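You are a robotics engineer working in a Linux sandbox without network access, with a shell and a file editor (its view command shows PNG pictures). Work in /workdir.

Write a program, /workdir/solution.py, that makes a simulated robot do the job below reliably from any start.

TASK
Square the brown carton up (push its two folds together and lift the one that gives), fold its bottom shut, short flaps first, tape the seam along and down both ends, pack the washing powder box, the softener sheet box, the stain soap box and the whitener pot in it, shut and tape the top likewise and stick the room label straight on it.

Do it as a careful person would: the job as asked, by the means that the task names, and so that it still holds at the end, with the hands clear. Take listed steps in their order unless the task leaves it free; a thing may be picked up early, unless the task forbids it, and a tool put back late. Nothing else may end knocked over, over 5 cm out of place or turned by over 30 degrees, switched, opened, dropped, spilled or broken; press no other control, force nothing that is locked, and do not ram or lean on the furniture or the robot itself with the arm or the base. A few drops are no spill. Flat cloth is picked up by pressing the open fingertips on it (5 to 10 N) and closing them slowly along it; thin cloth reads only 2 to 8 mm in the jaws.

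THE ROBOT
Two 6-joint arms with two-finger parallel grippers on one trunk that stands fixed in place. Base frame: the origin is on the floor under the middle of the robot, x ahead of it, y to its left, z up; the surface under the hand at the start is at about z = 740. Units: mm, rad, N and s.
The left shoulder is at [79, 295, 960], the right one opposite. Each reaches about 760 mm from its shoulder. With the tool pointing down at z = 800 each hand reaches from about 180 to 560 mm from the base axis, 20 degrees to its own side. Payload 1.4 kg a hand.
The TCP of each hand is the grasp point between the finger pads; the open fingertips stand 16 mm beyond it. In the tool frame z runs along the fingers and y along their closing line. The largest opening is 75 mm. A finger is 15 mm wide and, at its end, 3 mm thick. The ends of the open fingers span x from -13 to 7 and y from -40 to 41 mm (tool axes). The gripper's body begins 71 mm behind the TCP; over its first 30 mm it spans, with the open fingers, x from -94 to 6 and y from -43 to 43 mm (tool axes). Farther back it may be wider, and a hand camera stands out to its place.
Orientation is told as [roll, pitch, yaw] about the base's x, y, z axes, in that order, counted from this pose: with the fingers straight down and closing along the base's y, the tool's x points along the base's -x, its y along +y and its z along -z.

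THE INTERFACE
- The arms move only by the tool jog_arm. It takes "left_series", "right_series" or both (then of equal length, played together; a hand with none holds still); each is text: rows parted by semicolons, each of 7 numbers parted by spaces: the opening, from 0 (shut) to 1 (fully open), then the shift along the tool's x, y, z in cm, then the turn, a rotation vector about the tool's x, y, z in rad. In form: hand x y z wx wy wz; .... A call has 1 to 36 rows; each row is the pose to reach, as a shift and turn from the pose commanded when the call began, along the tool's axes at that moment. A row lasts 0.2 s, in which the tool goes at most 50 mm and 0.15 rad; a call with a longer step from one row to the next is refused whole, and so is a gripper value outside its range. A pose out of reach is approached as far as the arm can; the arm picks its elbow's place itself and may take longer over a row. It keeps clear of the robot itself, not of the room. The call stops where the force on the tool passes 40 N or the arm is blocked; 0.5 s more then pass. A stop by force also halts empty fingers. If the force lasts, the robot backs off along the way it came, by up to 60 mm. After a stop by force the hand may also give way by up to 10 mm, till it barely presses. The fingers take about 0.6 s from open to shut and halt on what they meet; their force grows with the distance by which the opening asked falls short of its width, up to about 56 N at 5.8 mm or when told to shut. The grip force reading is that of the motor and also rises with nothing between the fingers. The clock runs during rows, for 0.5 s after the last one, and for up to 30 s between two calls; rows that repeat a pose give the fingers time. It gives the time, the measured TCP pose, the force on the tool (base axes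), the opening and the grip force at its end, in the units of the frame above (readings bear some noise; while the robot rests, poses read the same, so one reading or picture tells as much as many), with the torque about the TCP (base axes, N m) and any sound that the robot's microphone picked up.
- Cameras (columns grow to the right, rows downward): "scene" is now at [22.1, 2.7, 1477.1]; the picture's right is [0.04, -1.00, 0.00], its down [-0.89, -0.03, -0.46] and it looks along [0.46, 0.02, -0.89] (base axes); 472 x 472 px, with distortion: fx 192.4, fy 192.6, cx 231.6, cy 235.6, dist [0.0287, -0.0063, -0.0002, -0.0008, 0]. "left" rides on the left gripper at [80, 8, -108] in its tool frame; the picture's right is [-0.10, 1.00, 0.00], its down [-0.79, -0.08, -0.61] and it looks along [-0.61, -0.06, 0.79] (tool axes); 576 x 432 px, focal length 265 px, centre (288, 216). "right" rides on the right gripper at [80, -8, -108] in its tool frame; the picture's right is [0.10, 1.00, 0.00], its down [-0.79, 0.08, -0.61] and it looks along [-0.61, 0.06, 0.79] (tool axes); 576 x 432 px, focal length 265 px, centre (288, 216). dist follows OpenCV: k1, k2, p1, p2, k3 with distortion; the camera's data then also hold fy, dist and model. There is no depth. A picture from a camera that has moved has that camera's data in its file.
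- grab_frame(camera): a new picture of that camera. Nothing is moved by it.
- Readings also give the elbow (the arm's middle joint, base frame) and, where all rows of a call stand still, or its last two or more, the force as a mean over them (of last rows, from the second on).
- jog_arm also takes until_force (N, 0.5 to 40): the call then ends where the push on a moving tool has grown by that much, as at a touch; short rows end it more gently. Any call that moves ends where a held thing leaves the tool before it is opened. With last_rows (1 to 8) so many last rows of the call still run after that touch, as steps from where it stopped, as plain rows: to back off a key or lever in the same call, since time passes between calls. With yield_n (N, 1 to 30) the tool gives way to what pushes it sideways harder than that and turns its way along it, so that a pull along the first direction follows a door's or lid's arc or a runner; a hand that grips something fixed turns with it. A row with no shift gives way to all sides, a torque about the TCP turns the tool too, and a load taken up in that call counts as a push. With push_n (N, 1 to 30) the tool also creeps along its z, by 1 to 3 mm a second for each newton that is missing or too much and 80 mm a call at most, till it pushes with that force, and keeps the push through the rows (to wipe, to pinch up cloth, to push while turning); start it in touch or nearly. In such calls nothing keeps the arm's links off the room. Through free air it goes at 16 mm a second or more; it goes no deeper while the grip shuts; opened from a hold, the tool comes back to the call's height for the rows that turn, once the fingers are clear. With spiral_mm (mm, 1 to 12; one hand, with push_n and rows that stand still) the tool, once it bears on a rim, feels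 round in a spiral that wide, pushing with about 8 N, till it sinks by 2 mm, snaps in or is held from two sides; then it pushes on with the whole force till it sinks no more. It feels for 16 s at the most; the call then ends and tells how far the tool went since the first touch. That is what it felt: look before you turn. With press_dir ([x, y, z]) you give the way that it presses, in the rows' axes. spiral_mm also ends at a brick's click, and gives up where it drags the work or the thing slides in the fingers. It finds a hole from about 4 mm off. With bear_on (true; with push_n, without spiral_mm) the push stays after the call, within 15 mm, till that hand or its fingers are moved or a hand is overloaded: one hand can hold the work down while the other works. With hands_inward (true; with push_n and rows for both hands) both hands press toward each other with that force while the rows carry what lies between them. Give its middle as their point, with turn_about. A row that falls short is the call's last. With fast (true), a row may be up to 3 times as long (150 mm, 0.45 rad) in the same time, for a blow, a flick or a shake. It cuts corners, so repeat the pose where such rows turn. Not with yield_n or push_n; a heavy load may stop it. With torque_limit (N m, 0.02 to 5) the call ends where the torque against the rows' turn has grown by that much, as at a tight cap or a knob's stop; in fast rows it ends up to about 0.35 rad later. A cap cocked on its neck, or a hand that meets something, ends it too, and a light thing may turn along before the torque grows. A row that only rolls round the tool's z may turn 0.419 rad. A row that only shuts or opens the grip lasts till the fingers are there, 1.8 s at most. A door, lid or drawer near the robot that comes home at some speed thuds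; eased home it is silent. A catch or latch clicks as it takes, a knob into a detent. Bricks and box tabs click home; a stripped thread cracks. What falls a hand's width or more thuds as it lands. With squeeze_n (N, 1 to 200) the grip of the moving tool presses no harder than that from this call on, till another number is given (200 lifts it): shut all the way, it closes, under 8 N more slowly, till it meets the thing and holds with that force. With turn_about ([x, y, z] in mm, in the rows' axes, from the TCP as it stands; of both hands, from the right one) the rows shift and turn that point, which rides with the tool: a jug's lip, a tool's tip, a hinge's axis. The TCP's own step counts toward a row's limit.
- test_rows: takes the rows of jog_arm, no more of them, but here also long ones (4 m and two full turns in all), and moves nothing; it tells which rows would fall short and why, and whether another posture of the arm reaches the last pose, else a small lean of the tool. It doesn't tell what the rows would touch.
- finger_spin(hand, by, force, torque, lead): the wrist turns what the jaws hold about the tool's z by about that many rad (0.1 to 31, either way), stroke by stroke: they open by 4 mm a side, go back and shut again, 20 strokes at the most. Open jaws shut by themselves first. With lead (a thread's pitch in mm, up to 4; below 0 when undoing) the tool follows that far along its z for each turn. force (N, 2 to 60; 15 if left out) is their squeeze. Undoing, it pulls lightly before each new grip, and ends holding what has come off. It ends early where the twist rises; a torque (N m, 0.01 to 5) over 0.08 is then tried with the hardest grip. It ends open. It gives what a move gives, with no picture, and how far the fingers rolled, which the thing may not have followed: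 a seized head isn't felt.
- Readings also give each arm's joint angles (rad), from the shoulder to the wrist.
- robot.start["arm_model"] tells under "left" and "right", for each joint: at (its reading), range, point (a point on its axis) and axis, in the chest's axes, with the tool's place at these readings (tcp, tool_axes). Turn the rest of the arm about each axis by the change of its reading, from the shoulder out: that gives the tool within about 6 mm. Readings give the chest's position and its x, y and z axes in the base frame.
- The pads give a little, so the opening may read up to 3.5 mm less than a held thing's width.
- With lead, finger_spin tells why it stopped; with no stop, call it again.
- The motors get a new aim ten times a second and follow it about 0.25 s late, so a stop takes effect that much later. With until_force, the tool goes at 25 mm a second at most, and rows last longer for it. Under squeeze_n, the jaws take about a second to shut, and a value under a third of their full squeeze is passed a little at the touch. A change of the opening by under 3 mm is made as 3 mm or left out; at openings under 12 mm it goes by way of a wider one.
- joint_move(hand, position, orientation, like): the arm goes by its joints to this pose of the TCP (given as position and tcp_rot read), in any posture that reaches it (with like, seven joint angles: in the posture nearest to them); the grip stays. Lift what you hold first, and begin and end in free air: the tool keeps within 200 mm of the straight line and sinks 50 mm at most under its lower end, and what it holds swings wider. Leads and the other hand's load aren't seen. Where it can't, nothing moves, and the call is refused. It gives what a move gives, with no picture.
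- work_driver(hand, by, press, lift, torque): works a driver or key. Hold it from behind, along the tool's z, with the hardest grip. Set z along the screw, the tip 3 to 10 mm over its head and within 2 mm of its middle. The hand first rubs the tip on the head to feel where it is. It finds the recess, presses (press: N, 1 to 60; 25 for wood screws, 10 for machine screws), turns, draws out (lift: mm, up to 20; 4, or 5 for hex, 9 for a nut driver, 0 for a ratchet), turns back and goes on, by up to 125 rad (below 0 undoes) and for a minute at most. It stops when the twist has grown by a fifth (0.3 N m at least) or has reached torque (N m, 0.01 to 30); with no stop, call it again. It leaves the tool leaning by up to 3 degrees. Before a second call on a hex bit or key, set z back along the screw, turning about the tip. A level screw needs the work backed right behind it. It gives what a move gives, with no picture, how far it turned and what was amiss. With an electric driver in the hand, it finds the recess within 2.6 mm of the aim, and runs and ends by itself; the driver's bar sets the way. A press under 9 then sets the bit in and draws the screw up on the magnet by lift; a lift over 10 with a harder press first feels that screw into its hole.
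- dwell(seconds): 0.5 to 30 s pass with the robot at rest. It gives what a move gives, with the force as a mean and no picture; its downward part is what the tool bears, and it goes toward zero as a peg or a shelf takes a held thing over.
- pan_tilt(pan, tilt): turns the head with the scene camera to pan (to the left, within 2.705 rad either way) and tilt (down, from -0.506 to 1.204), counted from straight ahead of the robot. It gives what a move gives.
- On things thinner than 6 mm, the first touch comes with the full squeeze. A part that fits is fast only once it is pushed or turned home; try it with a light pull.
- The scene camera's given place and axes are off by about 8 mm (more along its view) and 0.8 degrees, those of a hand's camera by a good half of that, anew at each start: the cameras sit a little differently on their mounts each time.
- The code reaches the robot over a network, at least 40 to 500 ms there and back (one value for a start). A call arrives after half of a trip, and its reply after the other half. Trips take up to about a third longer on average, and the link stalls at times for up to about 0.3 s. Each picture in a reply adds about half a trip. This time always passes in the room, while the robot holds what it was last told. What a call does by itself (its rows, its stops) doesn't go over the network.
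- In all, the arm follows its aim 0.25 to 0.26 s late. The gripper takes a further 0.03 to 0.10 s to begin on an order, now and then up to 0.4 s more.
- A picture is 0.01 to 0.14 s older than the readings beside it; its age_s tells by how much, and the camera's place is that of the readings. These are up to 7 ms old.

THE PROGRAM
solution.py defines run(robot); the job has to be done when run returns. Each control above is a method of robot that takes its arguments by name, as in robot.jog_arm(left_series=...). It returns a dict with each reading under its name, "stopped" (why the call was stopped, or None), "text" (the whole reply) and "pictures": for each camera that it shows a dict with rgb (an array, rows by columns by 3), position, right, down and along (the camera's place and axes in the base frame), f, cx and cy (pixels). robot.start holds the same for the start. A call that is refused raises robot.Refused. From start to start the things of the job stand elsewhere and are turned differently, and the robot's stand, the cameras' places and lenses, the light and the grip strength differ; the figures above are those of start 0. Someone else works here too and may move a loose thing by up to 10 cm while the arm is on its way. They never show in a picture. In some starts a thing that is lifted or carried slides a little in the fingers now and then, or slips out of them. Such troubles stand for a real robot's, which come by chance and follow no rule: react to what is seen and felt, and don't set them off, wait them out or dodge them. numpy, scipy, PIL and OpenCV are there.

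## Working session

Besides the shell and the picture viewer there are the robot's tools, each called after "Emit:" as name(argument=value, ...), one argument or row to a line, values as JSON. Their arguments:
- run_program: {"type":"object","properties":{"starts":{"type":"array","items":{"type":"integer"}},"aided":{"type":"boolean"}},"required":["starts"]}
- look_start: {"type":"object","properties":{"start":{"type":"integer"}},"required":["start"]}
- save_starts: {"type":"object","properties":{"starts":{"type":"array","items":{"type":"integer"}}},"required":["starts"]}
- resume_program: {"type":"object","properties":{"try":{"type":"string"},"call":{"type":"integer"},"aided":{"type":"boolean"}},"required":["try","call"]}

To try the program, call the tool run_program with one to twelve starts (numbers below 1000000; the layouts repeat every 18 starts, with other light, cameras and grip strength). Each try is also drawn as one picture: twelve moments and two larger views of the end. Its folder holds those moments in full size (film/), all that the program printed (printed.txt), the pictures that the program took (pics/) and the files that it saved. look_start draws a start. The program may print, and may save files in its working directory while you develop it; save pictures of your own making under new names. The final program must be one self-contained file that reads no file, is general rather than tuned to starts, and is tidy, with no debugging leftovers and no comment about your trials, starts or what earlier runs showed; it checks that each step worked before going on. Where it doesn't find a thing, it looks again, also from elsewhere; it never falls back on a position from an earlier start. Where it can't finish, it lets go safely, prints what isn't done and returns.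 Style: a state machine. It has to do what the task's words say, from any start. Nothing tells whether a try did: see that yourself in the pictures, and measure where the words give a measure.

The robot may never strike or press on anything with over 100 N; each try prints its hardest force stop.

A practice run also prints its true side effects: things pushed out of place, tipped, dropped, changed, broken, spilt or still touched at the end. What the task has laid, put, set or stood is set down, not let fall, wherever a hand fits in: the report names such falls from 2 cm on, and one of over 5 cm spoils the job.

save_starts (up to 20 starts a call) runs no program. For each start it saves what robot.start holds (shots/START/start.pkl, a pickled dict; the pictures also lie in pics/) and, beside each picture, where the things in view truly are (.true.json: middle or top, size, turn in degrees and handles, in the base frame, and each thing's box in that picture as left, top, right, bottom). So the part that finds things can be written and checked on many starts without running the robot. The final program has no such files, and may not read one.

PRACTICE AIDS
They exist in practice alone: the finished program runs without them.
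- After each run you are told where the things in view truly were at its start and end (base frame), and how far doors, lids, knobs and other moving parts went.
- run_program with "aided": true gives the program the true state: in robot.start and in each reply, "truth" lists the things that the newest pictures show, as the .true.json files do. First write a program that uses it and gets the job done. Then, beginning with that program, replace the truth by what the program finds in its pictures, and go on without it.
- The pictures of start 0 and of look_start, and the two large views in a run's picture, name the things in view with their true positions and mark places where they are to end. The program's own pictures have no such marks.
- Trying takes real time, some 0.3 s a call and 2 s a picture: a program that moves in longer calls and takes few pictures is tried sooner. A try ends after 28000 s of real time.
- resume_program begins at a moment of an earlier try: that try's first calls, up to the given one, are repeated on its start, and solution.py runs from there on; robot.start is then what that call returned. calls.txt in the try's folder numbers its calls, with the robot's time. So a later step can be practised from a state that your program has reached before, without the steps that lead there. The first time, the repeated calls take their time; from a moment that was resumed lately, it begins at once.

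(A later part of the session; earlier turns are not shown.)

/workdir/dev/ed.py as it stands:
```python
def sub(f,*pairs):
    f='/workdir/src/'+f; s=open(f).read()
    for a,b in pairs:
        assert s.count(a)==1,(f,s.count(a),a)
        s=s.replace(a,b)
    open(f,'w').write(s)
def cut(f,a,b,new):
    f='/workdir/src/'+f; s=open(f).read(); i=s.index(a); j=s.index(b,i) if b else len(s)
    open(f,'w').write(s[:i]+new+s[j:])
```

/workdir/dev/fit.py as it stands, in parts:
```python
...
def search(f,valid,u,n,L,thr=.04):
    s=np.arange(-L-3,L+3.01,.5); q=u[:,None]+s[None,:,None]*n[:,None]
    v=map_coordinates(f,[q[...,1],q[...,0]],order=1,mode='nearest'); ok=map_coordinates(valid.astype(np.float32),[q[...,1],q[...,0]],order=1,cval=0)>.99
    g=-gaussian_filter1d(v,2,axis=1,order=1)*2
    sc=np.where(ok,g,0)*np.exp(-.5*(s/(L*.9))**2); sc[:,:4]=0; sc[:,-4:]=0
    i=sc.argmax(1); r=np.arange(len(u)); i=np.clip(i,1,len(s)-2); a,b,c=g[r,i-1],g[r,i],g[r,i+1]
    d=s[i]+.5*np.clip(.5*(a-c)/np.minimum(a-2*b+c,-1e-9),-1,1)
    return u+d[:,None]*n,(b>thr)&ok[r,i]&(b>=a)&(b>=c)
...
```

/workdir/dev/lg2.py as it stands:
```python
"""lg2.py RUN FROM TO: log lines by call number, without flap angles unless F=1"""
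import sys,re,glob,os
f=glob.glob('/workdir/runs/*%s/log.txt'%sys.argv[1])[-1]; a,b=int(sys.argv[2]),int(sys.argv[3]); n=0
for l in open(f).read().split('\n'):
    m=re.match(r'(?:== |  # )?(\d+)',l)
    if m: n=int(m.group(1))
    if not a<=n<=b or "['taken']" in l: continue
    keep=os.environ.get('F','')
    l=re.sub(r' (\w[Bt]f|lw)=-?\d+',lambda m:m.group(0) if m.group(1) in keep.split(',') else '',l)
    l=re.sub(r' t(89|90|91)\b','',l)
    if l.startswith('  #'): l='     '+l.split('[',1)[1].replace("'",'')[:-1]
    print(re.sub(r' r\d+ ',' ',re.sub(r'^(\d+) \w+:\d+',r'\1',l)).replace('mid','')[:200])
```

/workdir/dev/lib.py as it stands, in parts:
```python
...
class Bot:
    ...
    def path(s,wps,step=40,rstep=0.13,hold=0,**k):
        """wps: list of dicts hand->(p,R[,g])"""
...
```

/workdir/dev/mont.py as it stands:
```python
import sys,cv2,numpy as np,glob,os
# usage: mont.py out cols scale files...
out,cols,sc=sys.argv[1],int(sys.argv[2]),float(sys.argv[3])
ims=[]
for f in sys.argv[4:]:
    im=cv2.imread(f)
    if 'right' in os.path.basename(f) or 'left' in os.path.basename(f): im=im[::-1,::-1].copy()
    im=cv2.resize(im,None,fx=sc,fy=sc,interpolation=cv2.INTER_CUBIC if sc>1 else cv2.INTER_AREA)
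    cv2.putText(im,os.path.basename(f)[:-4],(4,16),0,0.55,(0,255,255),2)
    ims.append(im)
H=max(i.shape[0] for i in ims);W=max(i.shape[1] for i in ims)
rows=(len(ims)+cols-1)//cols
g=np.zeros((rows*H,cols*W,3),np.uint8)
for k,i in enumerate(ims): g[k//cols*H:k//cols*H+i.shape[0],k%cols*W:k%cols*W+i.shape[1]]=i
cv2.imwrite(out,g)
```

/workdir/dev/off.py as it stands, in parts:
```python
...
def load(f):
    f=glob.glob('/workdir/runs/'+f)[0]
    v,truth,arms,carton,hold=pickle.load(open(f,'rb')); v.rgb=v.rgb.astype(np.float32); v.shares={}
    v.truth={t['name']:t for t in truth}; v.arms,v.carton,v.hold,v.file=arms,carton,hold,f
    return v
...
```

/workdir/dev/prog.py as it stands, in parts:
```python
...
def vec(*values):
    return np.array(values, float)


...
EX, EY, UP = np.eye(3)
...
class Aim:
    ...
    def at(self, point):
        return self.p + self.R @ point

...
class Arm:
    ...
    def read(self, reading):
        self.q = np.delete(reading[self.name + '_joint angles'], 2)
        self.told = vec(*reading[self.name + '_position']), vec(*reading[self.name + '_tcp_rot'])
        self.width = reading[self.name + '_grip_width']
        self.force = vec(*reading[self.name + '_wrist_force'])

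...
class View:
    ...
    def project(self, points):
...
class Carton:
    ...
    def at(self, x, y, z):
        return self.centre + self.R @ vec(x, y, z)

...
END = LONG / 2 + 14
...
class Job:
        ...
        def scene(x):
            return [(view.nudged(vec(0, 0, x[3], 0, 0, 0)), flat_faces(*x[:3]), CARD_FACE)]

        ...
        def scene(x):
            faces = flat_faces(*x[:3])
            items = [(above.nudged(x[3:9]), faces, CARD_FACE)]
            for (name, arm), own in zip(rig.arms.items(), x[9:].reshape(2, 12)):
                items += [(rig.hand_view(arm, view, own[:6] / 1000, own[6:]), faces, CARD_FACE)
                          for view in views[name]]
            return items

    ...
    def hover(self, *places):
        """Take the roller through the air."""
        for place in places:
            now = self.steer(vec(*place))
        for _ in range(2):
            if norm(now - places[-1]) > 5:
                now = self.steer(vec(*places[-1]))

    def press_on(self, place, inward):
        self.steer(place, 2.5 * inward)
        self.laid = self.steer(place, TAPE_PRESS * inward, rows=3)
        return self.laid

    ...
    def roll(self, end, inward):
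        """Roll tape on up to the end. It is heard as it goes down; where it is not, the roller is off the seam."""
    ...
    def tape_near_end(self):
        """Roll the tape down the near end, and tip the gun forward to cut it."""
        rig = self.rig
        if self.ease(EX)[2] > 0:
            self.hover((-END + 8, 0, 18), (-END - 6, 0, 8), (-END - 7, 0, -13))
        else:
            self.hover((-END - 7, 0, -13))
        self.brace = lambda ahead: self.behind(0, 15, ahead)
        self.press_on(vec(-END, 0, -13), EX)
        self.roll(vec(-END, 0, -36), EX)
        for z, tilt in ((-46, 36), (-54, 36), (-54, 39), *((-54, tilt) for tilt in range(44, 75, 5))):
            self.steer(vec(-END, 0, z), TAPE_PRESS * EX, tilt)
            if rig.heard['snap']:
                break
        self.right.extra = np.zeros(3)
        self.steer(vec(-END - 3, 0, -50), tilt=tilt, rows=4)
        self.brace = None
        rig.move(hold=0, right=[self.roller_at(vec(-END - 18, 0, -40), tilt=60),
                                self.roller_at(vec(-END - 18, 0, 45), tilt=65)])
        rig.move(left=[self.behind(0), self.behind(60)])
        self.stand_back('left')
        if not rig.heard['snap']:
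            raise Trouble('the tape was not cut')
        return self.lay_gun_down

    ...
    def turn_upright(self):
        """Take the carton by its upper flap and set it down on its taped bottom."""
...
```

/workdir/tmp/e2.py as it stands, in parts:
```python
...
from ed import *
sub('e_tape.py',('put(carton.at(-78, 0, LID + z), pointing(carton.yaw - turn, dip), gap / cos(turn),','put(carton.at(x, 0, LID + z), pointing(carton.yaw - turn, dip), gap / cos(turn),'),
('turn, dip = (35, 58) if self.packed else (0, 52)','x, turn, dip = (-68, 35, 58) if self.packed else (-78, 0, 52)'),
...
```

```bash
cd /workdir && python dev/lg2.py 121_start30 511 517; echo; python dev/lg2.py 120_start16 486 500 | grep -E 'G\[|heard'; echo; python dev/lg2.py 121_start18 226 236; echo; python dev/lg2.py 121_start20 241 250; ls runs/121_start25/film
```

```text
511 l[339,13,839] e[-10,12,-8] w46 F18 (414,-11,790) y-18
512 G[146,-11,-28] b85 roll-3 f[0,1,1] true[146,-11,-31] (414,-11,790) y-18
513 G[139,-4,-48] b87 roll-2 f[0,1,0] true[139,-1,-50] (414,-11,790) y-18
514 G[133,-1,-53] b88 roll-2 f[0,1,-1] true[133,-1,-55] (414,-11,790) y-18
     heard: rip
515 G[132,-1,-59] b87 roll-2 f[-3,1,-1] true[134,-1,-62] l[340,14,839] e[-3,4,-5] w46 F13 (414,-11,790) y-18
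516 G[128,2,-60] b88 roll-2 f[-8,0,0] true[133,0,-62] l[341,15,840] e[-1,4,-4] w46 F12 (414,-11,790) y-18
     heard: snap, rip
517 G[127,8,-32] b85 roll-1 f[-8,-1,1] true[133,5,-35] l[341,15,840] e[-1,4,-4] w46 F11 (414,-11,790) y-18
TROUBLE the tape tore


488 G[146,-8,-28] b85 roll-3 f[0,0,2] true[130,-9,-32] (384,-25,790) y-19
489 G[142,-3,-48] b87 roll-2 f[0,1,0] true[125,-4,-51] (384,-25,790) y-19
490 G[142,-1,-57] b87 roll-2 f[-1,0,0] true[126,-5,-61] (384,-25,790) y-19
491 G[141,2,-53] b86 roll-1 f[-1,-1,1] true[126,5,-56] (384,-25,790) y-19
492 G[141,1,-50] b85 roll-1 f[-1,-1,1] true[127,3,-53] (384,-25,790) y-19
     heard: rip
493 G[140,2,-47] b83 roll-1 f[-4,0,0] true[125,0,-51] l[319,2,839] e[-2,5,-5] w46 F13 (384,-25,790) y-19
494 G[135,3,-49] b84 roll0 f[-9,-1,0] true[126,3,-50] l[321,1,840] e[0,5,-4] w46 F12 (384,-25,790) y-19
     heard: rip
495 G[133,3,-34] b82 roll0 f[-9,-1,1] true[123,1,-37] l[320,1,840] e[0,5,-4] w46 F12 (384,-25,790) y-19
496 G[133,2,-28] b81 roll-0 f[-10,-1,2] true[123,1,-30] l[320,1,840] e[0,5,-4] w46 F12 (383,-25,790) y-19
     heard: rip
497 G[132,0,-16] b80 roll-0 f[-10,-1,2] true[122,-2,-19] l[320,1,840] e[0,5,-4] w46 F12 (381,-27,790) y-20
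498 G[133,-2,-19] b82 roll-2 f[-1,-1,2] true[126,-3,-24] l[318,3,839] e[-3,7,-5] w46 F19 (380,-27,790) y-20
499 G[128,-2,-9] b82 roll-2 f[-1,-1,2] true[121,-2,-13] (380,-27,790) y-20
500 G[119,1,16] b82 roll-2 f[-1,-1,1] true[111,0,11] (380,-27,790) y-20

     heard: rip
226 G[-83,2,13] b42 roll2 f[-2,-2,-7] true[-99,4,10] (385,-45,864) y-177
227 G[-97,4,15] b39 roll2 f[-1,-1,-8] true[-112,4,11] (385,-45,864) y-177
== 227 tape_near_end clock 439
228 G[-95,8,12] b41 roll-1 f[0,0,-1] true[-104,5,11] (385,-46,864) y-177
229 G[-124,7,22] b38 roll0 f[3,1,-1] true[-135,8,22] (385,-46,864) y-177
230 G[-128,-6,2] b37 roll-2 f[-1,-1,1] true[-136,-8,3] (385,-46,864) y-177
231 G[-128,-6,-19] b36 roll-3 f[-3,-2,3] true[-134,-9,-17] (385,-46,864) y-177
232 G[-131,-3,-18] b37 roll-2 f[0,0,1] true[-139,-2,-17] (386,-46,864) y-177
233 G[-131,-1,-15] b37 roll-2 f[1,0,0] true[-139,-1,-14] (386,-46,864) y-177
     heard: rip
234 G[-127,2,-16] b37 roll-2 f[1,-2,2] true[-133,3,-13] l[456,-37,912] e[-7,3,-3] w1 F17 (386,-46,864) y-177
     heard: rip
235 G[-104,-8,13] b33 roll-0 f[6,0,-1] true[-110,-9,18] l[454,-37,912] e[-10,3,-3] w1 F16 (386,-47,864) y-177
     heard: snap
236 G[-83,-32,7] b29 roll-3 f[4,3,-3] true[-89,-33,12] l[454,-37,912] e[-10,3,-3] w1 F16 (386,-47,864) y-177
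TROUBLE the tape tore


241 G[-94,-1,11] b40 roll-0 f[-2,-1,-6] true[-116,-1,9] (376,-49,864) y178
242 G[-96,-2,11] b40 roll-0 f[-2,-1,-6] true[-117,-1,9] (376,-49,864) y178
== 242 tape_near_end clock 449
243 G[-94,-3,10] b41 roll0 f[-1,-1,1] true[-110,-3,10] (376,-50,864) y179
244 G[-124,5,13] b38 roll-1 f[-2,-3,3] true[-140,7,12] (376,-50,864) y179
245 G[-127,-1,12] b36 roll0 f[-3,-3,3] true[-142,-1,14] (376,-50,864) y179
246 G[-130,-5,-17] b36 roll-1 f[0,0,2] true[-144,-4,-16] (376,-50,864) y179
247 G[-133,-1,-17] b37 roll-0 f[3,2,-1] true[-147,0,-15] (376,-50,864) y179
248 G[-123,4,-4] b37 roll2 f[5,2,-2] true[-138,5,-1] l[445,-50,912] e[-16,0,-3] w2 F16 (376,-49,864) y179
     heard: snap
249 G[-80,-38,13] b29 roll-0 f[2,1,-1] true[-92,-35,18] l[442,-50,912] e[-18,0,-3] w2 F17 (376,-49,864) y179
250 G[-72,-20,6] b28 roll-2 f[-1,0,-1] true[-83,-20,11] l[442,-50,912] e[-18,0,-3] w2 F18 (376,-49,864) y179
TROUBLE the tape tore

00_0s.png
01_65s.png
02_120s.png
03_158s.png
04_229s.png
05_322s.png
06_479s.png
07_575s.png
08_625s.png
09_693s.png
10_814s.png
11_914s.png
```

View /workdir/runs/121_start31/film.png

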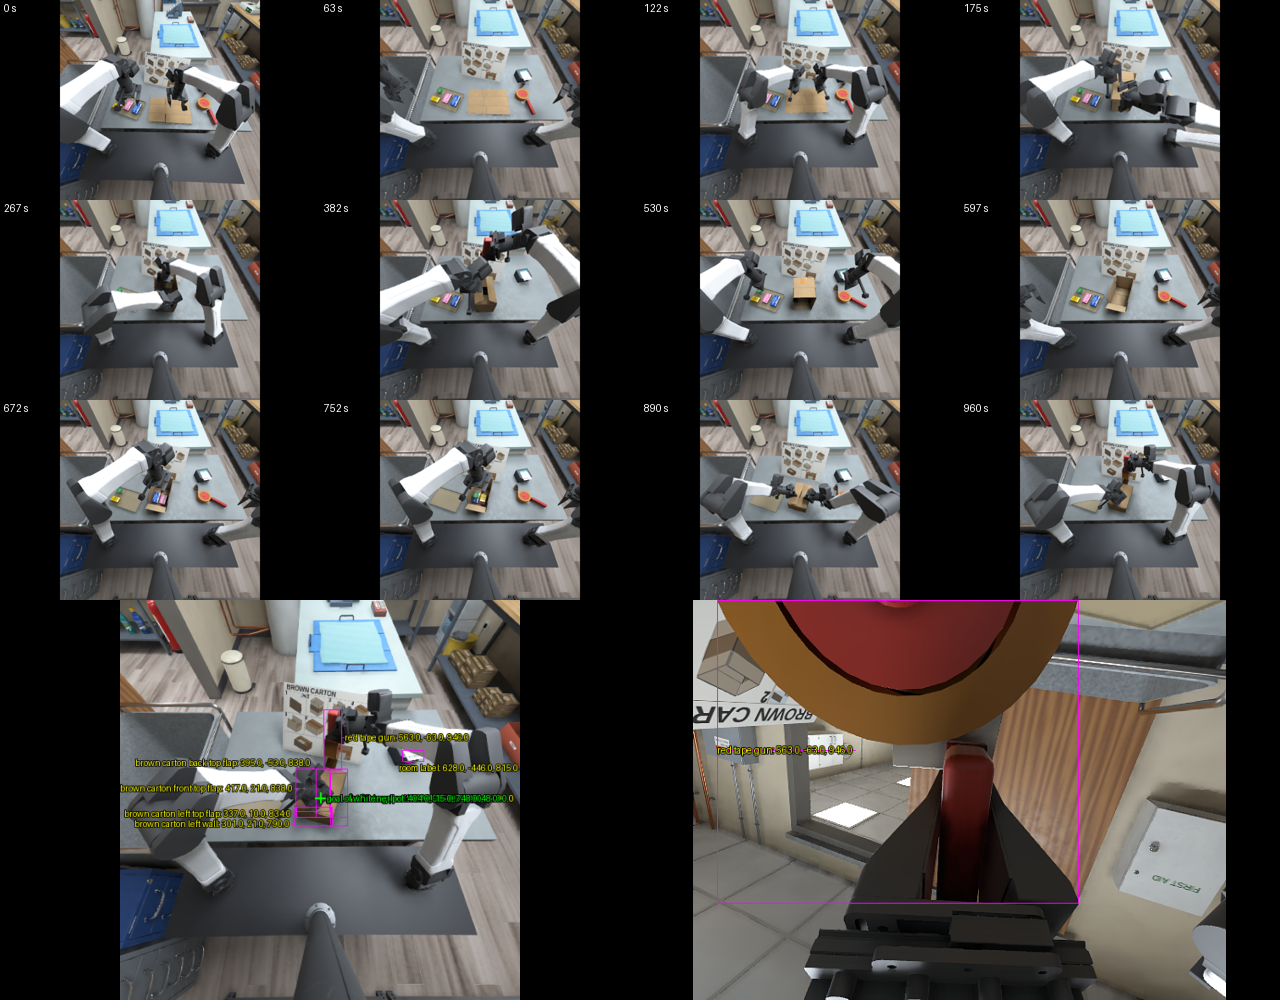

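```bash
cd /workdir && cat > tmp/far.py <<'E'
import re,glob
for f in sorted(glob.glob('/workdir/runs/1[12]*/log.txt')):
    L=open(f).read().split('\n'); out=[]
    for i,l in enumerate(L):
        if l.startswith('==') and 'tape_far_end' in l:
            o=[]
            for m in L[i+1:i+45]:
                if m.startswith('=='): break
                if 'heard' in m: o.append('S' if 'snap' in m else 'r')
                g=re.search(r'(press_on|roll):\d+ G\[(-?\d+),(-?\d+),(-?\d+)\] b(\d+).*?(?:true\[(-?\d+),(-?\d+),(-?\d+)\])',m)
                if g: o.append('%s,%s'%(g.group(7),g.group(8)))
            if o: out.append(('top ' if int(l.split()[1])>400 else 'bot ')+' '.join(o[:9]))
    for o in out: print(f[14:-8],o)
E
python tmp/far.py
```

```text
115_start9 bot r -8,-47 -8,-47 r -3,-32 -3,-29 r -10,-15 -11,-13
116_start1 bot 13,-55 11,-55 r 9,-46 7,-30 8,-26 r 8,-20
116_start16 bot r 10,-51 11,-51 r 11,-39 10,-30 r 8,-17
116_start4 bot -2,-56 -1,-56 r 0,-39 -2,-35 -5,-22 r -3,-8
116_start9 bot -9,-54 -10,-54 r -4,-28 r -6,-21 -7,-9 r
118_start16 top r 2,-51 2,-52 r 3,-40 0,-31 r -2,-23 -2,-15
120_start16 top r 0,-51 3,-50 r 1,-37 1,-30 r -2,-19
121_start18 bot 1,-58 0,-57 r 3,-27 1,-27 r 1,-13
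121_start20 bot 2,-63 8,-60 r 7,-29 11,-27 r 3,-14
121_start25 bot r -7,-46 -4,-47 r -4,-37 -6,-26 r -8,-12
121_start25 top S -6,-56 -6,-55 S -7,-45
121_start26 bot -18,-65 -12,-63 r -8,-33 -11,-31 -17,-21 r
121_start29 bot 5,-58 5,-56 r 5,-45 r 5,-37 r 8,-16 r
121_start29 top r 4,-51 4,-50 r 11,-36 8,-27 r 6,-20 5,-18
121_start30 bot -2,-60 -1,-60 r -2,-47 1,-34 0,-29 r 1,-14
121_start30 top r -1,-62 0,-62 S 5,-35
121_start31 bot -2,-68 -2,-64 r 5,-36 4,-30 r 1,-16
121_start31 top r -3,-64 r 3,-61 S 3,-43
```

```bash
cd /workdir && cat > tmp/near.py <<'E'
import re,glob,sys
for f in sorted(glob.glob('/workdir/runs/%s*/log.txt'%sys.argv[1])):
    L=open(f).read().split('\n'); out=[]
    for i,l in enumerate(L):
        if l.startswith('==') and sys.argv[2] in l:
            o=[]
            for m in L[i-int(sys.argv[3]):i+int(sys.argv[4])]:
                if m.startswith('==') and m!=l: break
                if 'heard' in m: o.append(''.join(w[0] for w in re.findall('rip|snap',m)).replace('s','S'))
                g=re.search(r'(\w+):\d+ G\[(-?\d+),(-?\d+),(-?\d+)\] b(\d+).*?(?:true\[(-?\d+),(-?\d+),(-?\d+)\])',m)
                if g: o.append('%s%s,%s'%('P' if g.group(1)=='press_on' else '',g.group(6),g.group(8)))
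            if o: out.append(('top ' if int(l.split()[1])>400 else 'bot ')+' '.join(o))
    for o in out: print(f[14:-8],o)
E
python tmp/near.py '1[12]' tape_near_end 4 19
```

```text
115_start9 bot -88,10 -91,9 r -102,10 -92,10 -126,18 -129,3 -133,-24 -133,-24 -134,-18 r P-128,-11 P-129,-12 r -130,-39 -130,-50 -128,-60 S -129,-60 -139,-58 -148,48
116_start1 bot -77,11 -89,10 r -98,10 -92,10 -125,11 -131,-4 -131,-31 -139,-40 -136,-26 P-128,-27 r P-129,-27 -128,-38 r -127,-51 -127,-61 -128,-67 S -127,-66 -133,-59 -144,42
116_start16 bot -92,10 r -97,11 -107,10 -103,11 -133,9 -136,5 -133,-22 -139,-21 P-131,-16 P-133,-13 -132,-26 r -132,-37 r -132,-46 -132,-56 -133,-52 S -133,-51 -148,-55 -151,47
116_start4 bot -82,10 r -93,10 -101,10 -94,11 -129,12 -132,3 -129,-17 -132,-19 P-127,-17 r P-126,-16 r -125,-26 -127,-40 r -127,-51 -127,-56 -127,-53 S -127,-52 -137,-55
116_start9 bot -77,10 -89,10 r -98,11 -90,10 -121,16 -127,2 -126,3 -129,-20 r P-130,-32 P-129,-29 r -127,-49 -127,-56 S -131,-62 -132,-57 -141,47
118_start16 top -95,7 -94,8 r -99,7 -93,8 -120,7 -129,3 -128,-15 r P-128,-14 P-130,-13 r -129,-29 -130,-38 r -129,-49 Sr -129,-56
120_start16 top r -84,7 -94,8 -96,8 -92,8 -118,7 -127,1 -129,-12 r P-130,-15 P-130,-15 r -130,-31 -129,-41 r -130,-46 -131,-53 -130,-52 -129,-51 S -132,-53 -137,-59
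121_start18 bot -89,11 r -99,10 -112,11 -104,11 -135,22 -136,3 -134,-17 -139,-17 -139,-14 r P-133,-13 r P-110,18 S -89,12
121_start20 bot r -108,10 -116,9 -117,9 -110,10 -140,12 -142,14 -144,-16 -147,-15 P-138,-1 S P-92,18 -83,11
121_start25 bot -79,11 r -92,10 -99,10 -90,15 -126,9 -126,7 -125,-15 -132,-19 r P-125,-14 P-125,-12 r -125,-25 -125,-37 r -126,-42 -126,-49 -125,-49 -125,-50 S -127,-55
121_start26 bot -96,11 r -110,10 -115,11 -105,10 -133,26 -137,10 -139,-13 r P-139,-12 P-139,-7 -138,-17 r -137,-36 r -139,-43 -138,-45 -138,-48 -139,-48 S -140,-49 -144,-58
121_start29 bot -79,10 r -87,10 -94,11 -86,10 -120,8 -135,-9 -133,-28 -132,-33 -132,-30 P-119,-19 r P-118,-21 -119,-39 r -119,-49 -119,-53 -118,-58 -119,-59 -118,-60 S -119,-60
121_start29 top -76,7 r -90,7 -94,6 -87,9 -119,2 -123,-2 -121,-20 -125,-20 r P-120,-19 P-120,-18 r -119,-33 -119,-41 r -119,-46 -119,-53 -119,-52 -118,-50 S -121,-53
121_start30 bot r -82,10 -90,11 -97,10 -91,11 -125,8 -132,-1 -128,-22 -131,-24 P-120,-21 r P-120,-20 r -120,-29 r -121,-44 -119,-48 -119,-52 -119,-54 -119,-56 S -119,-58
121_start31 bot -75,10 r -87,10 -95,10 -84,10 -122,8 -131,-3 -129,-27 -129,-22 P-122,-16 r P-121,-15 r -122,-34 r -122,-42 -120,-47 -122,-53 -123,-55 -120,-53 S -124,-54
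```

```bash
cd /workdir && python - <<'E'
import sys,pickle,os,glob,re; sys.path.insert(0,'/workdir/dev'); os.chdir('/tmp')
import prog; from prog import *
ims=[]
for r in ('116_start9','116_start4','121_start25','121_start26','121_start29','121_start30'):
    n=int(glob.glob('/workdir/runs/%s/ck_*turn_upright.pkl'%r)[0].split('ck_')[1][:3])
    f=[f for f in sorted(glob.glob('/workdir/runs/%s/view_*scene.pkl'%r)) if int(f.split('view_')[1][:3])<=n][-1]
    v,truth,hands,carton,hold=pickle.load(open(f,'rb'))
    c=v.project(carton.at(110,0,0))[0].astype(int); s=np.s_[c[1]-40:c[1]+50,c[0]-40:c[0]+40]
    ims.append(cv2.resize(v.rgb[s][...,::-1],None,fx=3,fy=3,interpolation=cv2.INTER_CUBIC))
cv2.imwrite('/workdir/tmp/a.png',np.hstack(ims))
E
```

```text
(no output)
```

View /workdir/tmp/a.png

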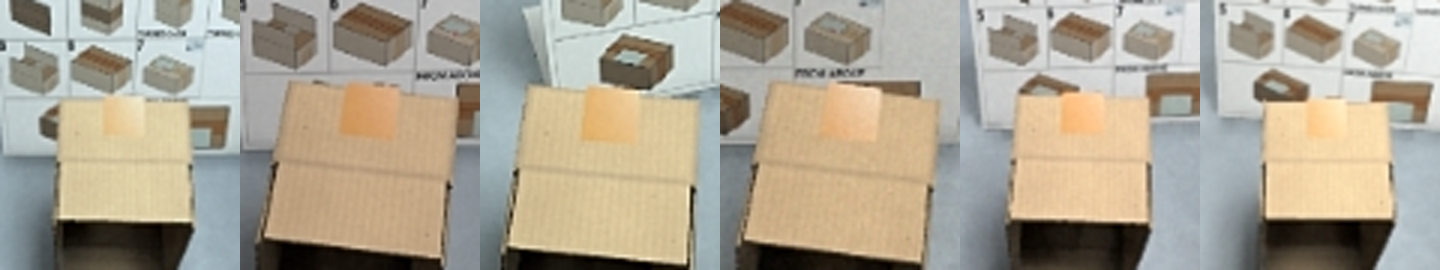

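```bash
cd /workdir && python - <<'E'
import sys; sys.path.insert(0,'dev')
from ed import *
sub('e_tape.py',("""            self.hover((-END + 8, 0, 18), (-END - 6, 0, 8), (-END - 7, 0, -13))
        else:
            self.hover((-END - 7, 0, -13))
""","""            self.hover((-END + 8, 0, 18), (-END - 8, 0, 8), (-END - 9, 0, -28))
        else:
            self.hover((-END - 9, 0, -28))
"""),("""        self.press_on(vec(-END, 0, -13), EX)
        self.roll(vec(-END, 0, -36), EX)
""","""        self.press_on(vec(-END, 0, -30), EX)
        self.roll(vec(-END, 0, -38), EX)
"""))
E
grep -E "fit find_flat" runs/121_start21/log.txt runs/121_start24/log.txt | cut -c1-130; python dev/lg2.py 121_start21 40 51 | grep -v fit;  python dev/lg2.py 121_start24 53 56; python - <<'E'
import pickle,glob,sys; sys.path.insert(0,'/workdir/dev')
import prog
for r in ('21','24'):
    for f in sorted(glob.glob('/workdir/runs/121_start%s/view_*scene.pkl'%r)):
        t=[t for t in pickle.load(open(f,'rb'))[1] if 'gun' in t['name']]; print(r,f[-13:-10],t and (t[0]['centre'],t[0]['yaw']))
E
python dev/mont.py tmp/a.png 4 1 runs/121_start21/film/1[01]* runs/121_start24/film/1[01]*
```

```text
runs/121_start21/log.txt:   fit find_flat:1035 [363.4 -98.3   4.2  -5.8] 35 / 45 mid(381,-105,746) y-86 t0 
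runs/121_start21/log.txt:   fit find_flat:1035 [363.6 -97.9   4.4  -4.4] 35 / 45 B(386,-180,751) R(389,-216,744) 
runs/121_start21/log.txt:   fit find_flat:1035 [417.4 -75.9   0.1  -0.3] 41 / 43 mid(422,-77,746) 
runs/121_start24/log.txt:   fit find_flat:1035 [435.8 -50.5  12.1   9.1] 40 / 46 F(427,5,742) y-79 t0 
runs/121_start24/log.txt:   fit find_flat:1035 [436.1 -50.6  12.1   8.4] 40 / 46 F(427,5,742) y-79 t0 
runs/121_start24/log.txt:   fit find_flat:1035 [412.8 -26.6   3.4   7. ] 41 / 47 mid(411,-38,746) y-87 t0 
runs/121_start24/log.txt:   fit find_flat:1035 [402.  -18.8   0.9   6.4] 41 / 47 mid(401,-30,746) y-90 t0 
41 l[385,-4,843] e[-1,1,3] w1 F10 r[391,-204,840] e[-1,0,0] w2 F4 (382,-106,746) 
42 l[382,-1,761] e[-4,4,-4] w1 F2 r[388,-206,761] e[-4,-1,-4] w2 F2 (382,-106,746) 
43 l[383,-1,751] e[-4,3,0] w1 F9 r[388,-206,752] e[-4,-1,1] w2 F14 (381,-106,746) 
44 l[430,28,749] e[6,8,-2] w2 F12 r[423,-175,754] e[5,5,3] w2 F13 (421,-77,746) 
45 l[422,21,753] e[-2,1,-1] w1 F4 r[420,-180,755] e[2,0,1] w2 F3 (422,-77,746) 
46 l[425,16,839] e[2,-3,-1] w1 F2 r[424,-180,839] e[6,0,-1] w2 F4 (422,-77,746) 
== 48 open_carton clock 120
49 l[397,89,850] e[0,1,0] w39 F6 r[400,-291,846] e[2,-1,2] w17 F5 (422,-77,746) 
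50 l[393,106,771] e[-4,3,-4] w39 F2 r[390,-282,768] e[-8,4,0] w17 F3 (422,-77,746) 
51 l[394,108,748] e[-3,5,-2] w39 F8 r[397,-277,753] e[-1,8,10] w17 F10 (422,-77,746) 
TROUBLE a finger did not get down to the table

   fit find_flat:1035 [402.  -18.8   0.9   6.4] 41 / 47 (401,-30,746) y-90 t0 
== 53 open_carton clock 127
54 l[377,148,848] e[-3,3,-2] w40 F3 r[386,-235,844] e[0,-1,0] w18 F3 (401,-30,746) y-90 t0 
55 l[373,163,772] e[-7,3,-3] w40 F2 r[381,-231,767] e[-5,-1,-1] w18 F3 (401,-30,746) y-90 t0 
56 l[374,164,749] e[-5,5,-1] w39 F9 r[384,-224,756] e[-2,4,13] w17 F14 (401,-30,746) y-90 t0 
TROUBLE a finger did not get down to the table

21 005 ([395.0, -366.0, 769.0], -12.0)
21 039 ([395.0, -366.0, 769.0], -12.0)
21 048 ([395.0, -366.0, 769.0], -12.0)
24 006 ([399.0, -333.0, 769.0], 8.0)
24 037 ([399.0, -333.0, 769.0], 8.0)
24 045 ([399.0, -333.0, 769.0], 8.0)
24 053 ([399.0, -333.0, 769.0], 8.0)
```

View /workdir/tmp/a.png

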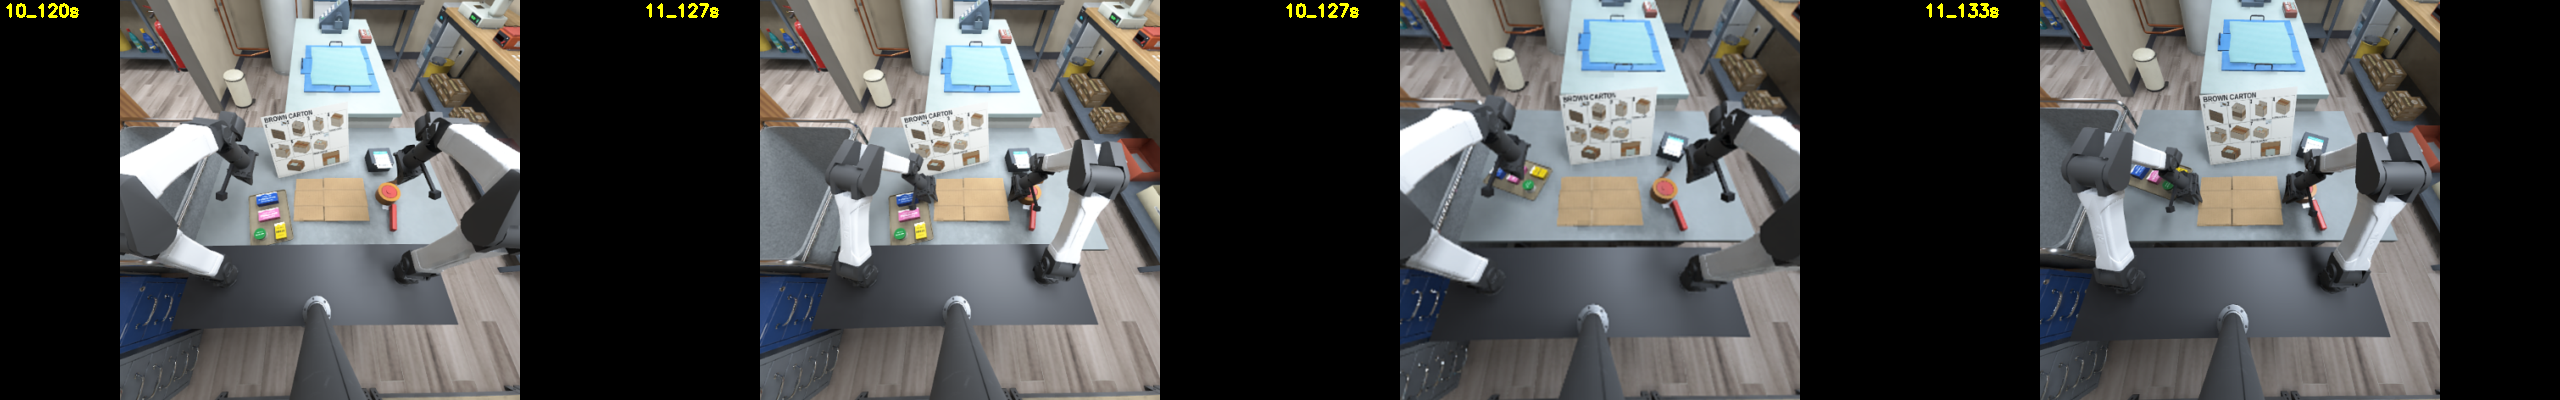

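```bash
cd /workdir && F=lBf,rBf python dev/lg2.py 121_start32 85 130 | awk 'NR<6 || (NR>14 && NR<44)' | cut -c1-150; echo;  F=lBf,rBf python dev/lg2.py 121_start23 87 88 | cut -c1-150; F=lBf,rBf python dev/lg2.py 121_start23 102 135 | cut -c1-150
```

```text
85 l[319,170,1062] e[4,4,1] w2 F5 (385,-28,889) y-179 lBf=-14
86 r[503,-16,954] e[-6,-3,-1] w3 F11 (392,-37,864) y-178
   fit see_carto:1275 [-12.2  -8.5  -0.1   0.1] 58 / 77 (392,-37,864) y-178
   seen [387.8 -43.5 863. ] yaw -0.1 corner 90.1 [0,0,0,0] 
== 87 fold_short_flaps clock 205
97 l[282,1,858] e[-4,1,-7] w75 F6 r[505,-17,953] e[7,-3,0] w3 F12 (397,-39,864) y-177 rBf=131
98 l[290,-2,866] e[-1,0,-2] w55 F3 r[503,-17,953] e[7,-3,0] w3 F11 (396,-39,864) y-177 rBf=128
99 l[291,-1,867] e[1,0,-3] w41 F2 r[502,-16,953] e[6,-3,0] w3 F11 (394,-39,864) y-176 rBf=135
     stopped in row 2 (left hand): the held thing left the tool; the commanded pose is now the measured one
101 l[283,-2,867] e[-3,-1,-6] w23 F6 r[501,-13,954] e[4,-1,1] w3 F11 (393,-38,865) y-175 rBf=155
102 l[282,0,868] e[-5,0,-7] w23 F5 r[500,-13,955] e[2,1,3] w3 F10 (392,-37,866) y-175 rBf=155
103 dwell  (392,-37,866) y-175 rBf=155
104 r[501,-13,957] e[1,0,1] w30 F5 (393,-36,866) y-175 lBf=-4 rBf=153
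105 r[509,-79,993] e[9,-4,-6] w30 F3 (393,-36,866) y-175 lBf=-4 rBf=153
106 r[525,-65,976] e[-8,7,3] w14 F9 (397,-34,867) y-175 lBf=-10 rBf=153
107 r[516,-72,962] e[-1,0,-11] w14 F12 l[290,3,874] e[-2,1,-5] w24 F5 (398,-34,867) y-175 lBf=-6 rBf=153
108 r[517,-71,970] e[-1,0,-10] w14 F6 l[289,3,875] e[-2,2,-4] w24 F5 (397,-34,867) y-175 lBf=-6 rBf=153
109 r[492,-75,969] e[-8,-2,-11] w14 F12 l[291,4,875] e[0,3,-3] w24 F8 (399,-32,869) y-175 t93 lBf=9 rBf=153
110 r[483,-78,968] e[-4,-6,-12] w14 F13 l[291,4,874] e[2,5,-4] w24 F9 (398,-35,867) y-177 t92 lBf=13 rBf=152
111 r[470,-79,964] e[-4,-7,-11] w14 F13 l[284,7,872] e[-3,9,-5] w24 F10 (388,-36,865) y-178 lBf=16 rBf=152
112 r[462,-78,961] e[-1,-6,-5] w14 F13 l[284,8,872] e[-6,13,-7] w24 F11 (387,-35,864) y-179 lBf=22 rBf=152
113 r[462,-77,953] e[7,-2,4] w17 F8 l[283,5,872] e[-9,13,-7] w24 F12 (387,-37,864) y-178 lBf=24 rBf=152
114 r[463,-78,948] e[13,0,5] w18 F13 l[282,2,871] e[-13,12,-9] w24 F12 (387,-38,864) y-178 lBf=25 rBf=152
115 r[460,-80,946] e[16,0,6] w18 F12 l[284,4,872] e[-15,14,-10] w24 F12 (388,-38,864) y-179 lBf=31 rBf=152
116 r[465,-79,932] e[15,4,6] w45 F8 l[288,0,875] e[-14,12,-8] w24 F11 (393,-41,866) y-178 lBf=21 rBf=152
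117 r[466,-87,905] e[0,1,-6] w75 F10 l[290,-1,875] e[-11,9,-7] w24 F2 (396,-43,865) y-178 lBf=13 rBf=149
118 r[481,-87,900] e[5,0,-3] w75 F9 l[289,-2,874] e[-11,6,-7] w24 F8 (396,-43,864) y-178 lBf=6 rBf=148
119 r[497,-86,901] e[15,0,11] w75 F12 l[288,-1,874] e[-12,4,-6] w24 F9 (396,-42,865) y-178 rBf=148
120 r[501,-85,902] e[26,1,26] w55 F12 l[288,-1,875] e[-11,2,-6] w24 F7 (396,-42,865) y-178 lBf=7 rBf=148
121 r[489,-83,898] e[22,3,37] w41 F11 l[289,-1,876] e[-10,1,-4] w24 F7 (397,-42,865) y-178 lBf=23 rBf=147
122 r[494,-81,899] e[28,7,50] w25 F18 l[291,0,877] e[-8,0,-1] w24 F7 (398,-41,866) y-178 lBf=27 rBf=147
123 r[494,-81,900] e[31,10,52] w25 F15 l[291,1,876] e[-6,0,0] w24 F6 (398,-41,865) y-178 lBf=28 rBf=147
124 dwell  (398,-41,865) y-178 lBf=28 rBf=147
125 l[291,-1,867] e[5,0,4] w75 F5 r[491,-84,901] e[4,2,14] w75 F12 (400,-40,864) y-178 lBf=6 rBf=121

87 r[518,-11,949] e[0,2,-6] w3 F13 (410,-39,866) y-176
   fit see_carto:1275 [ 2.9 -3.9 -0.2 -3.8] 52 / 88 (409,-39,865) y-176
   seen [412.9 -38.9 863. ] yaw -0.2 corner 86.2 [0,0,0,0] 
== 88 fold_short_flaps clock 200
     stopped in row 2 (left hand): the held thing left the tool; the commanded pose is now the measured one
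103 l[309,-3,866] e[-15,4,-13] w24 F6 r[521,-10,949] e[13,-1,-1] w3 F7 (412,-36,865) y-177 lBf=3 rBf=155
104 l[310,-3,867] e[-15,5,-15] w24 F8 r[521,-10,949] e[14,-1,-2] w3 F10 (413,-36,866) y-177 lBf=3 rBf=155
105 dwell  (413,-36,866) y-177 lBf=3 rBf=155
106 r[522,-10,949] e[0,0,-1] w30 F4 (420,-31,868) y-177 rBf=155
107 r[524,-73,988] e[6,-1,-5] w30 F3 (421,-32,868) y-178 t92 rBf=155
108 r[552,-57,976] e[-2,2,4] w14 F14 (421,-31,868) y-177 t93 rBf=155
109 r[547,-61,970] e[9,-1,-3] w14 F14 l[321,4,874] e[-12,7,-13] w23 F7 (422,-30,869) y-178 t94 lBf=4 rBf=154
110 r[544,-61,970] e[12,-2,-4] w14 F15 l[320,3,874] e[-11,8,-13] w23 F5 (421,-31,869) y-178 t94 lBf=6 rBf=154
111 r[514,-65,972] e[3,-6,-3] w13 F14 l[321,3,875] e[-9,9,-11] w24 F13 (421,-36,874) y179 t92 lBf=23 rBf=154
112 r[503,-66,966] e[5,-8,-7] w13 F11 l[321,3,874] e[-8,10,-11] w24 F12 (419,-38,873) y178 lBf=33 rBf=154
113 r[494,-68,961] e[8,-11,-8] w13 F15 l[315,2,874] e[-11,10,-11] w24 F11 (411,-42,870) y177 lBf=36 rBf=154
114 r[484,-69,952] e[11,-12,-10] w13 F12 l[310,9,870] e[-18,17,-14] w24 F13 (404,-39,865) y175 lBf=40 rBf=154
115 r[483,-71,952] e[13,-15,-12] w13 F13 l[311,7,869] e[-22,20,-17] w24 F16 (406,-41,865) y174 lBf=42 rBf=154
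116 r[484,-68,959] e[16,-16,-6] w13 F8 l[314,6,870] e[-23,22,-19] w24 F17 (409,-42,870) y174 t88 lBf=43 rBf=155
117 r[482,-67,955] e[22,-13,4] w18 F8 l[312,6,869] e[-27,25,-21] w24 F16 (407,-42,869) y174 t88 lBf=46 rBf=155
118 r[480,-69,944] e[26,-14,1] w18 F15 l[314,3,871] e[-30,25,-22] w24 F18 (408,-43,865) y175 lBf=54 rBf=155
119 r[489,-67,949] e[28,-9,18] w44 F10 l[315,0,874] e[-31,22,-20] w23 F16 (410,-45,867) y176 lBf=59 rBf=155
120 r[487,-67,943] e[29,-7,23] w44 F14 l[317,-1,875] e[-32,21,-19] w24 F15 (412,-45,867) y176 lBf=65 rBf=153
121 r[485,-68,934] e[28,-4,21] w44 F11 l[319,0,874] e[-30,20,-19] w24 F6 (415,-46,867) y175 lBf=75 rBf=153
122 r[487,-72,900] e[14,-4,3] w75 F7 l[326,-9,874] e[-23,11,-18] w23 F3 (423,-52,866) y177 lBf=70 rBf=152
123 r[500,-70,899] e[17,-1,7] w75 F5 l[326,-11,879] e[-17,3,-13] w23 F9 (426,-52,869) y178 lBf=52 rBf=152
124 r[507,-74,880] e[17,-2,1] w75 F4 l[323,-5,876] e[-16,2,-12] w23 F7 (424,-45,867) y178 lBf=50 rBf=152
125 r[511,-72,883] e[22,0,5] w55 F13 l[320,0,874] e[-16,3,-13] w23 F7 (421,-42,866) y178 lBf=50 rBf=152
126 r[511,-71,884] e[23,2,9] w41 F14 l[317,3,870] e[-18,5,-16] w24 F8 (415,-40,864) y176 lBf=50 rBf=152
127 r[516,-71,888] e[30,4,17] w35 F13 l[318,5,873] e[-18,8,-15] w24 F10 (419,-35,866) y177 t92 lBf=50 rBf=152
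128 r[517,-75,890] e[35,2,25] w34 F13 l[319,4,875] e[-18,9,-13] w24 F12 (419,-36,867) y175 t92 lBf=50 rBf=151
129 dwell  (418,-35,866) y172 t92 lBf=50 rBf=149
130 l[313,-2,864] e[6,2,1] w74 F9 r[508,-71,892] e[0,3,5] w75 F12 (403,-30,864) y174 lBf=50 rBf=118
131 l[342,-23,1011] e[-1,2,1] w2 F4 r[469,-51,1005] e[-1,2,-7] w2 F9 (402,-29,864) y175 lBf=42 rBf=92
132 joint_move  
133 joint_move  
   fit see_carto:1275 [-2.8  7.8 -5.1  4.3] 49 / 73 (402,-29,864) y175 lBf=42 rBf=92
   seen [404.1 -31.1 863. ] yaw -5.3 corner 90.5 [90,90,0,0] 
== 135 fold_long_flaps clock 266
```

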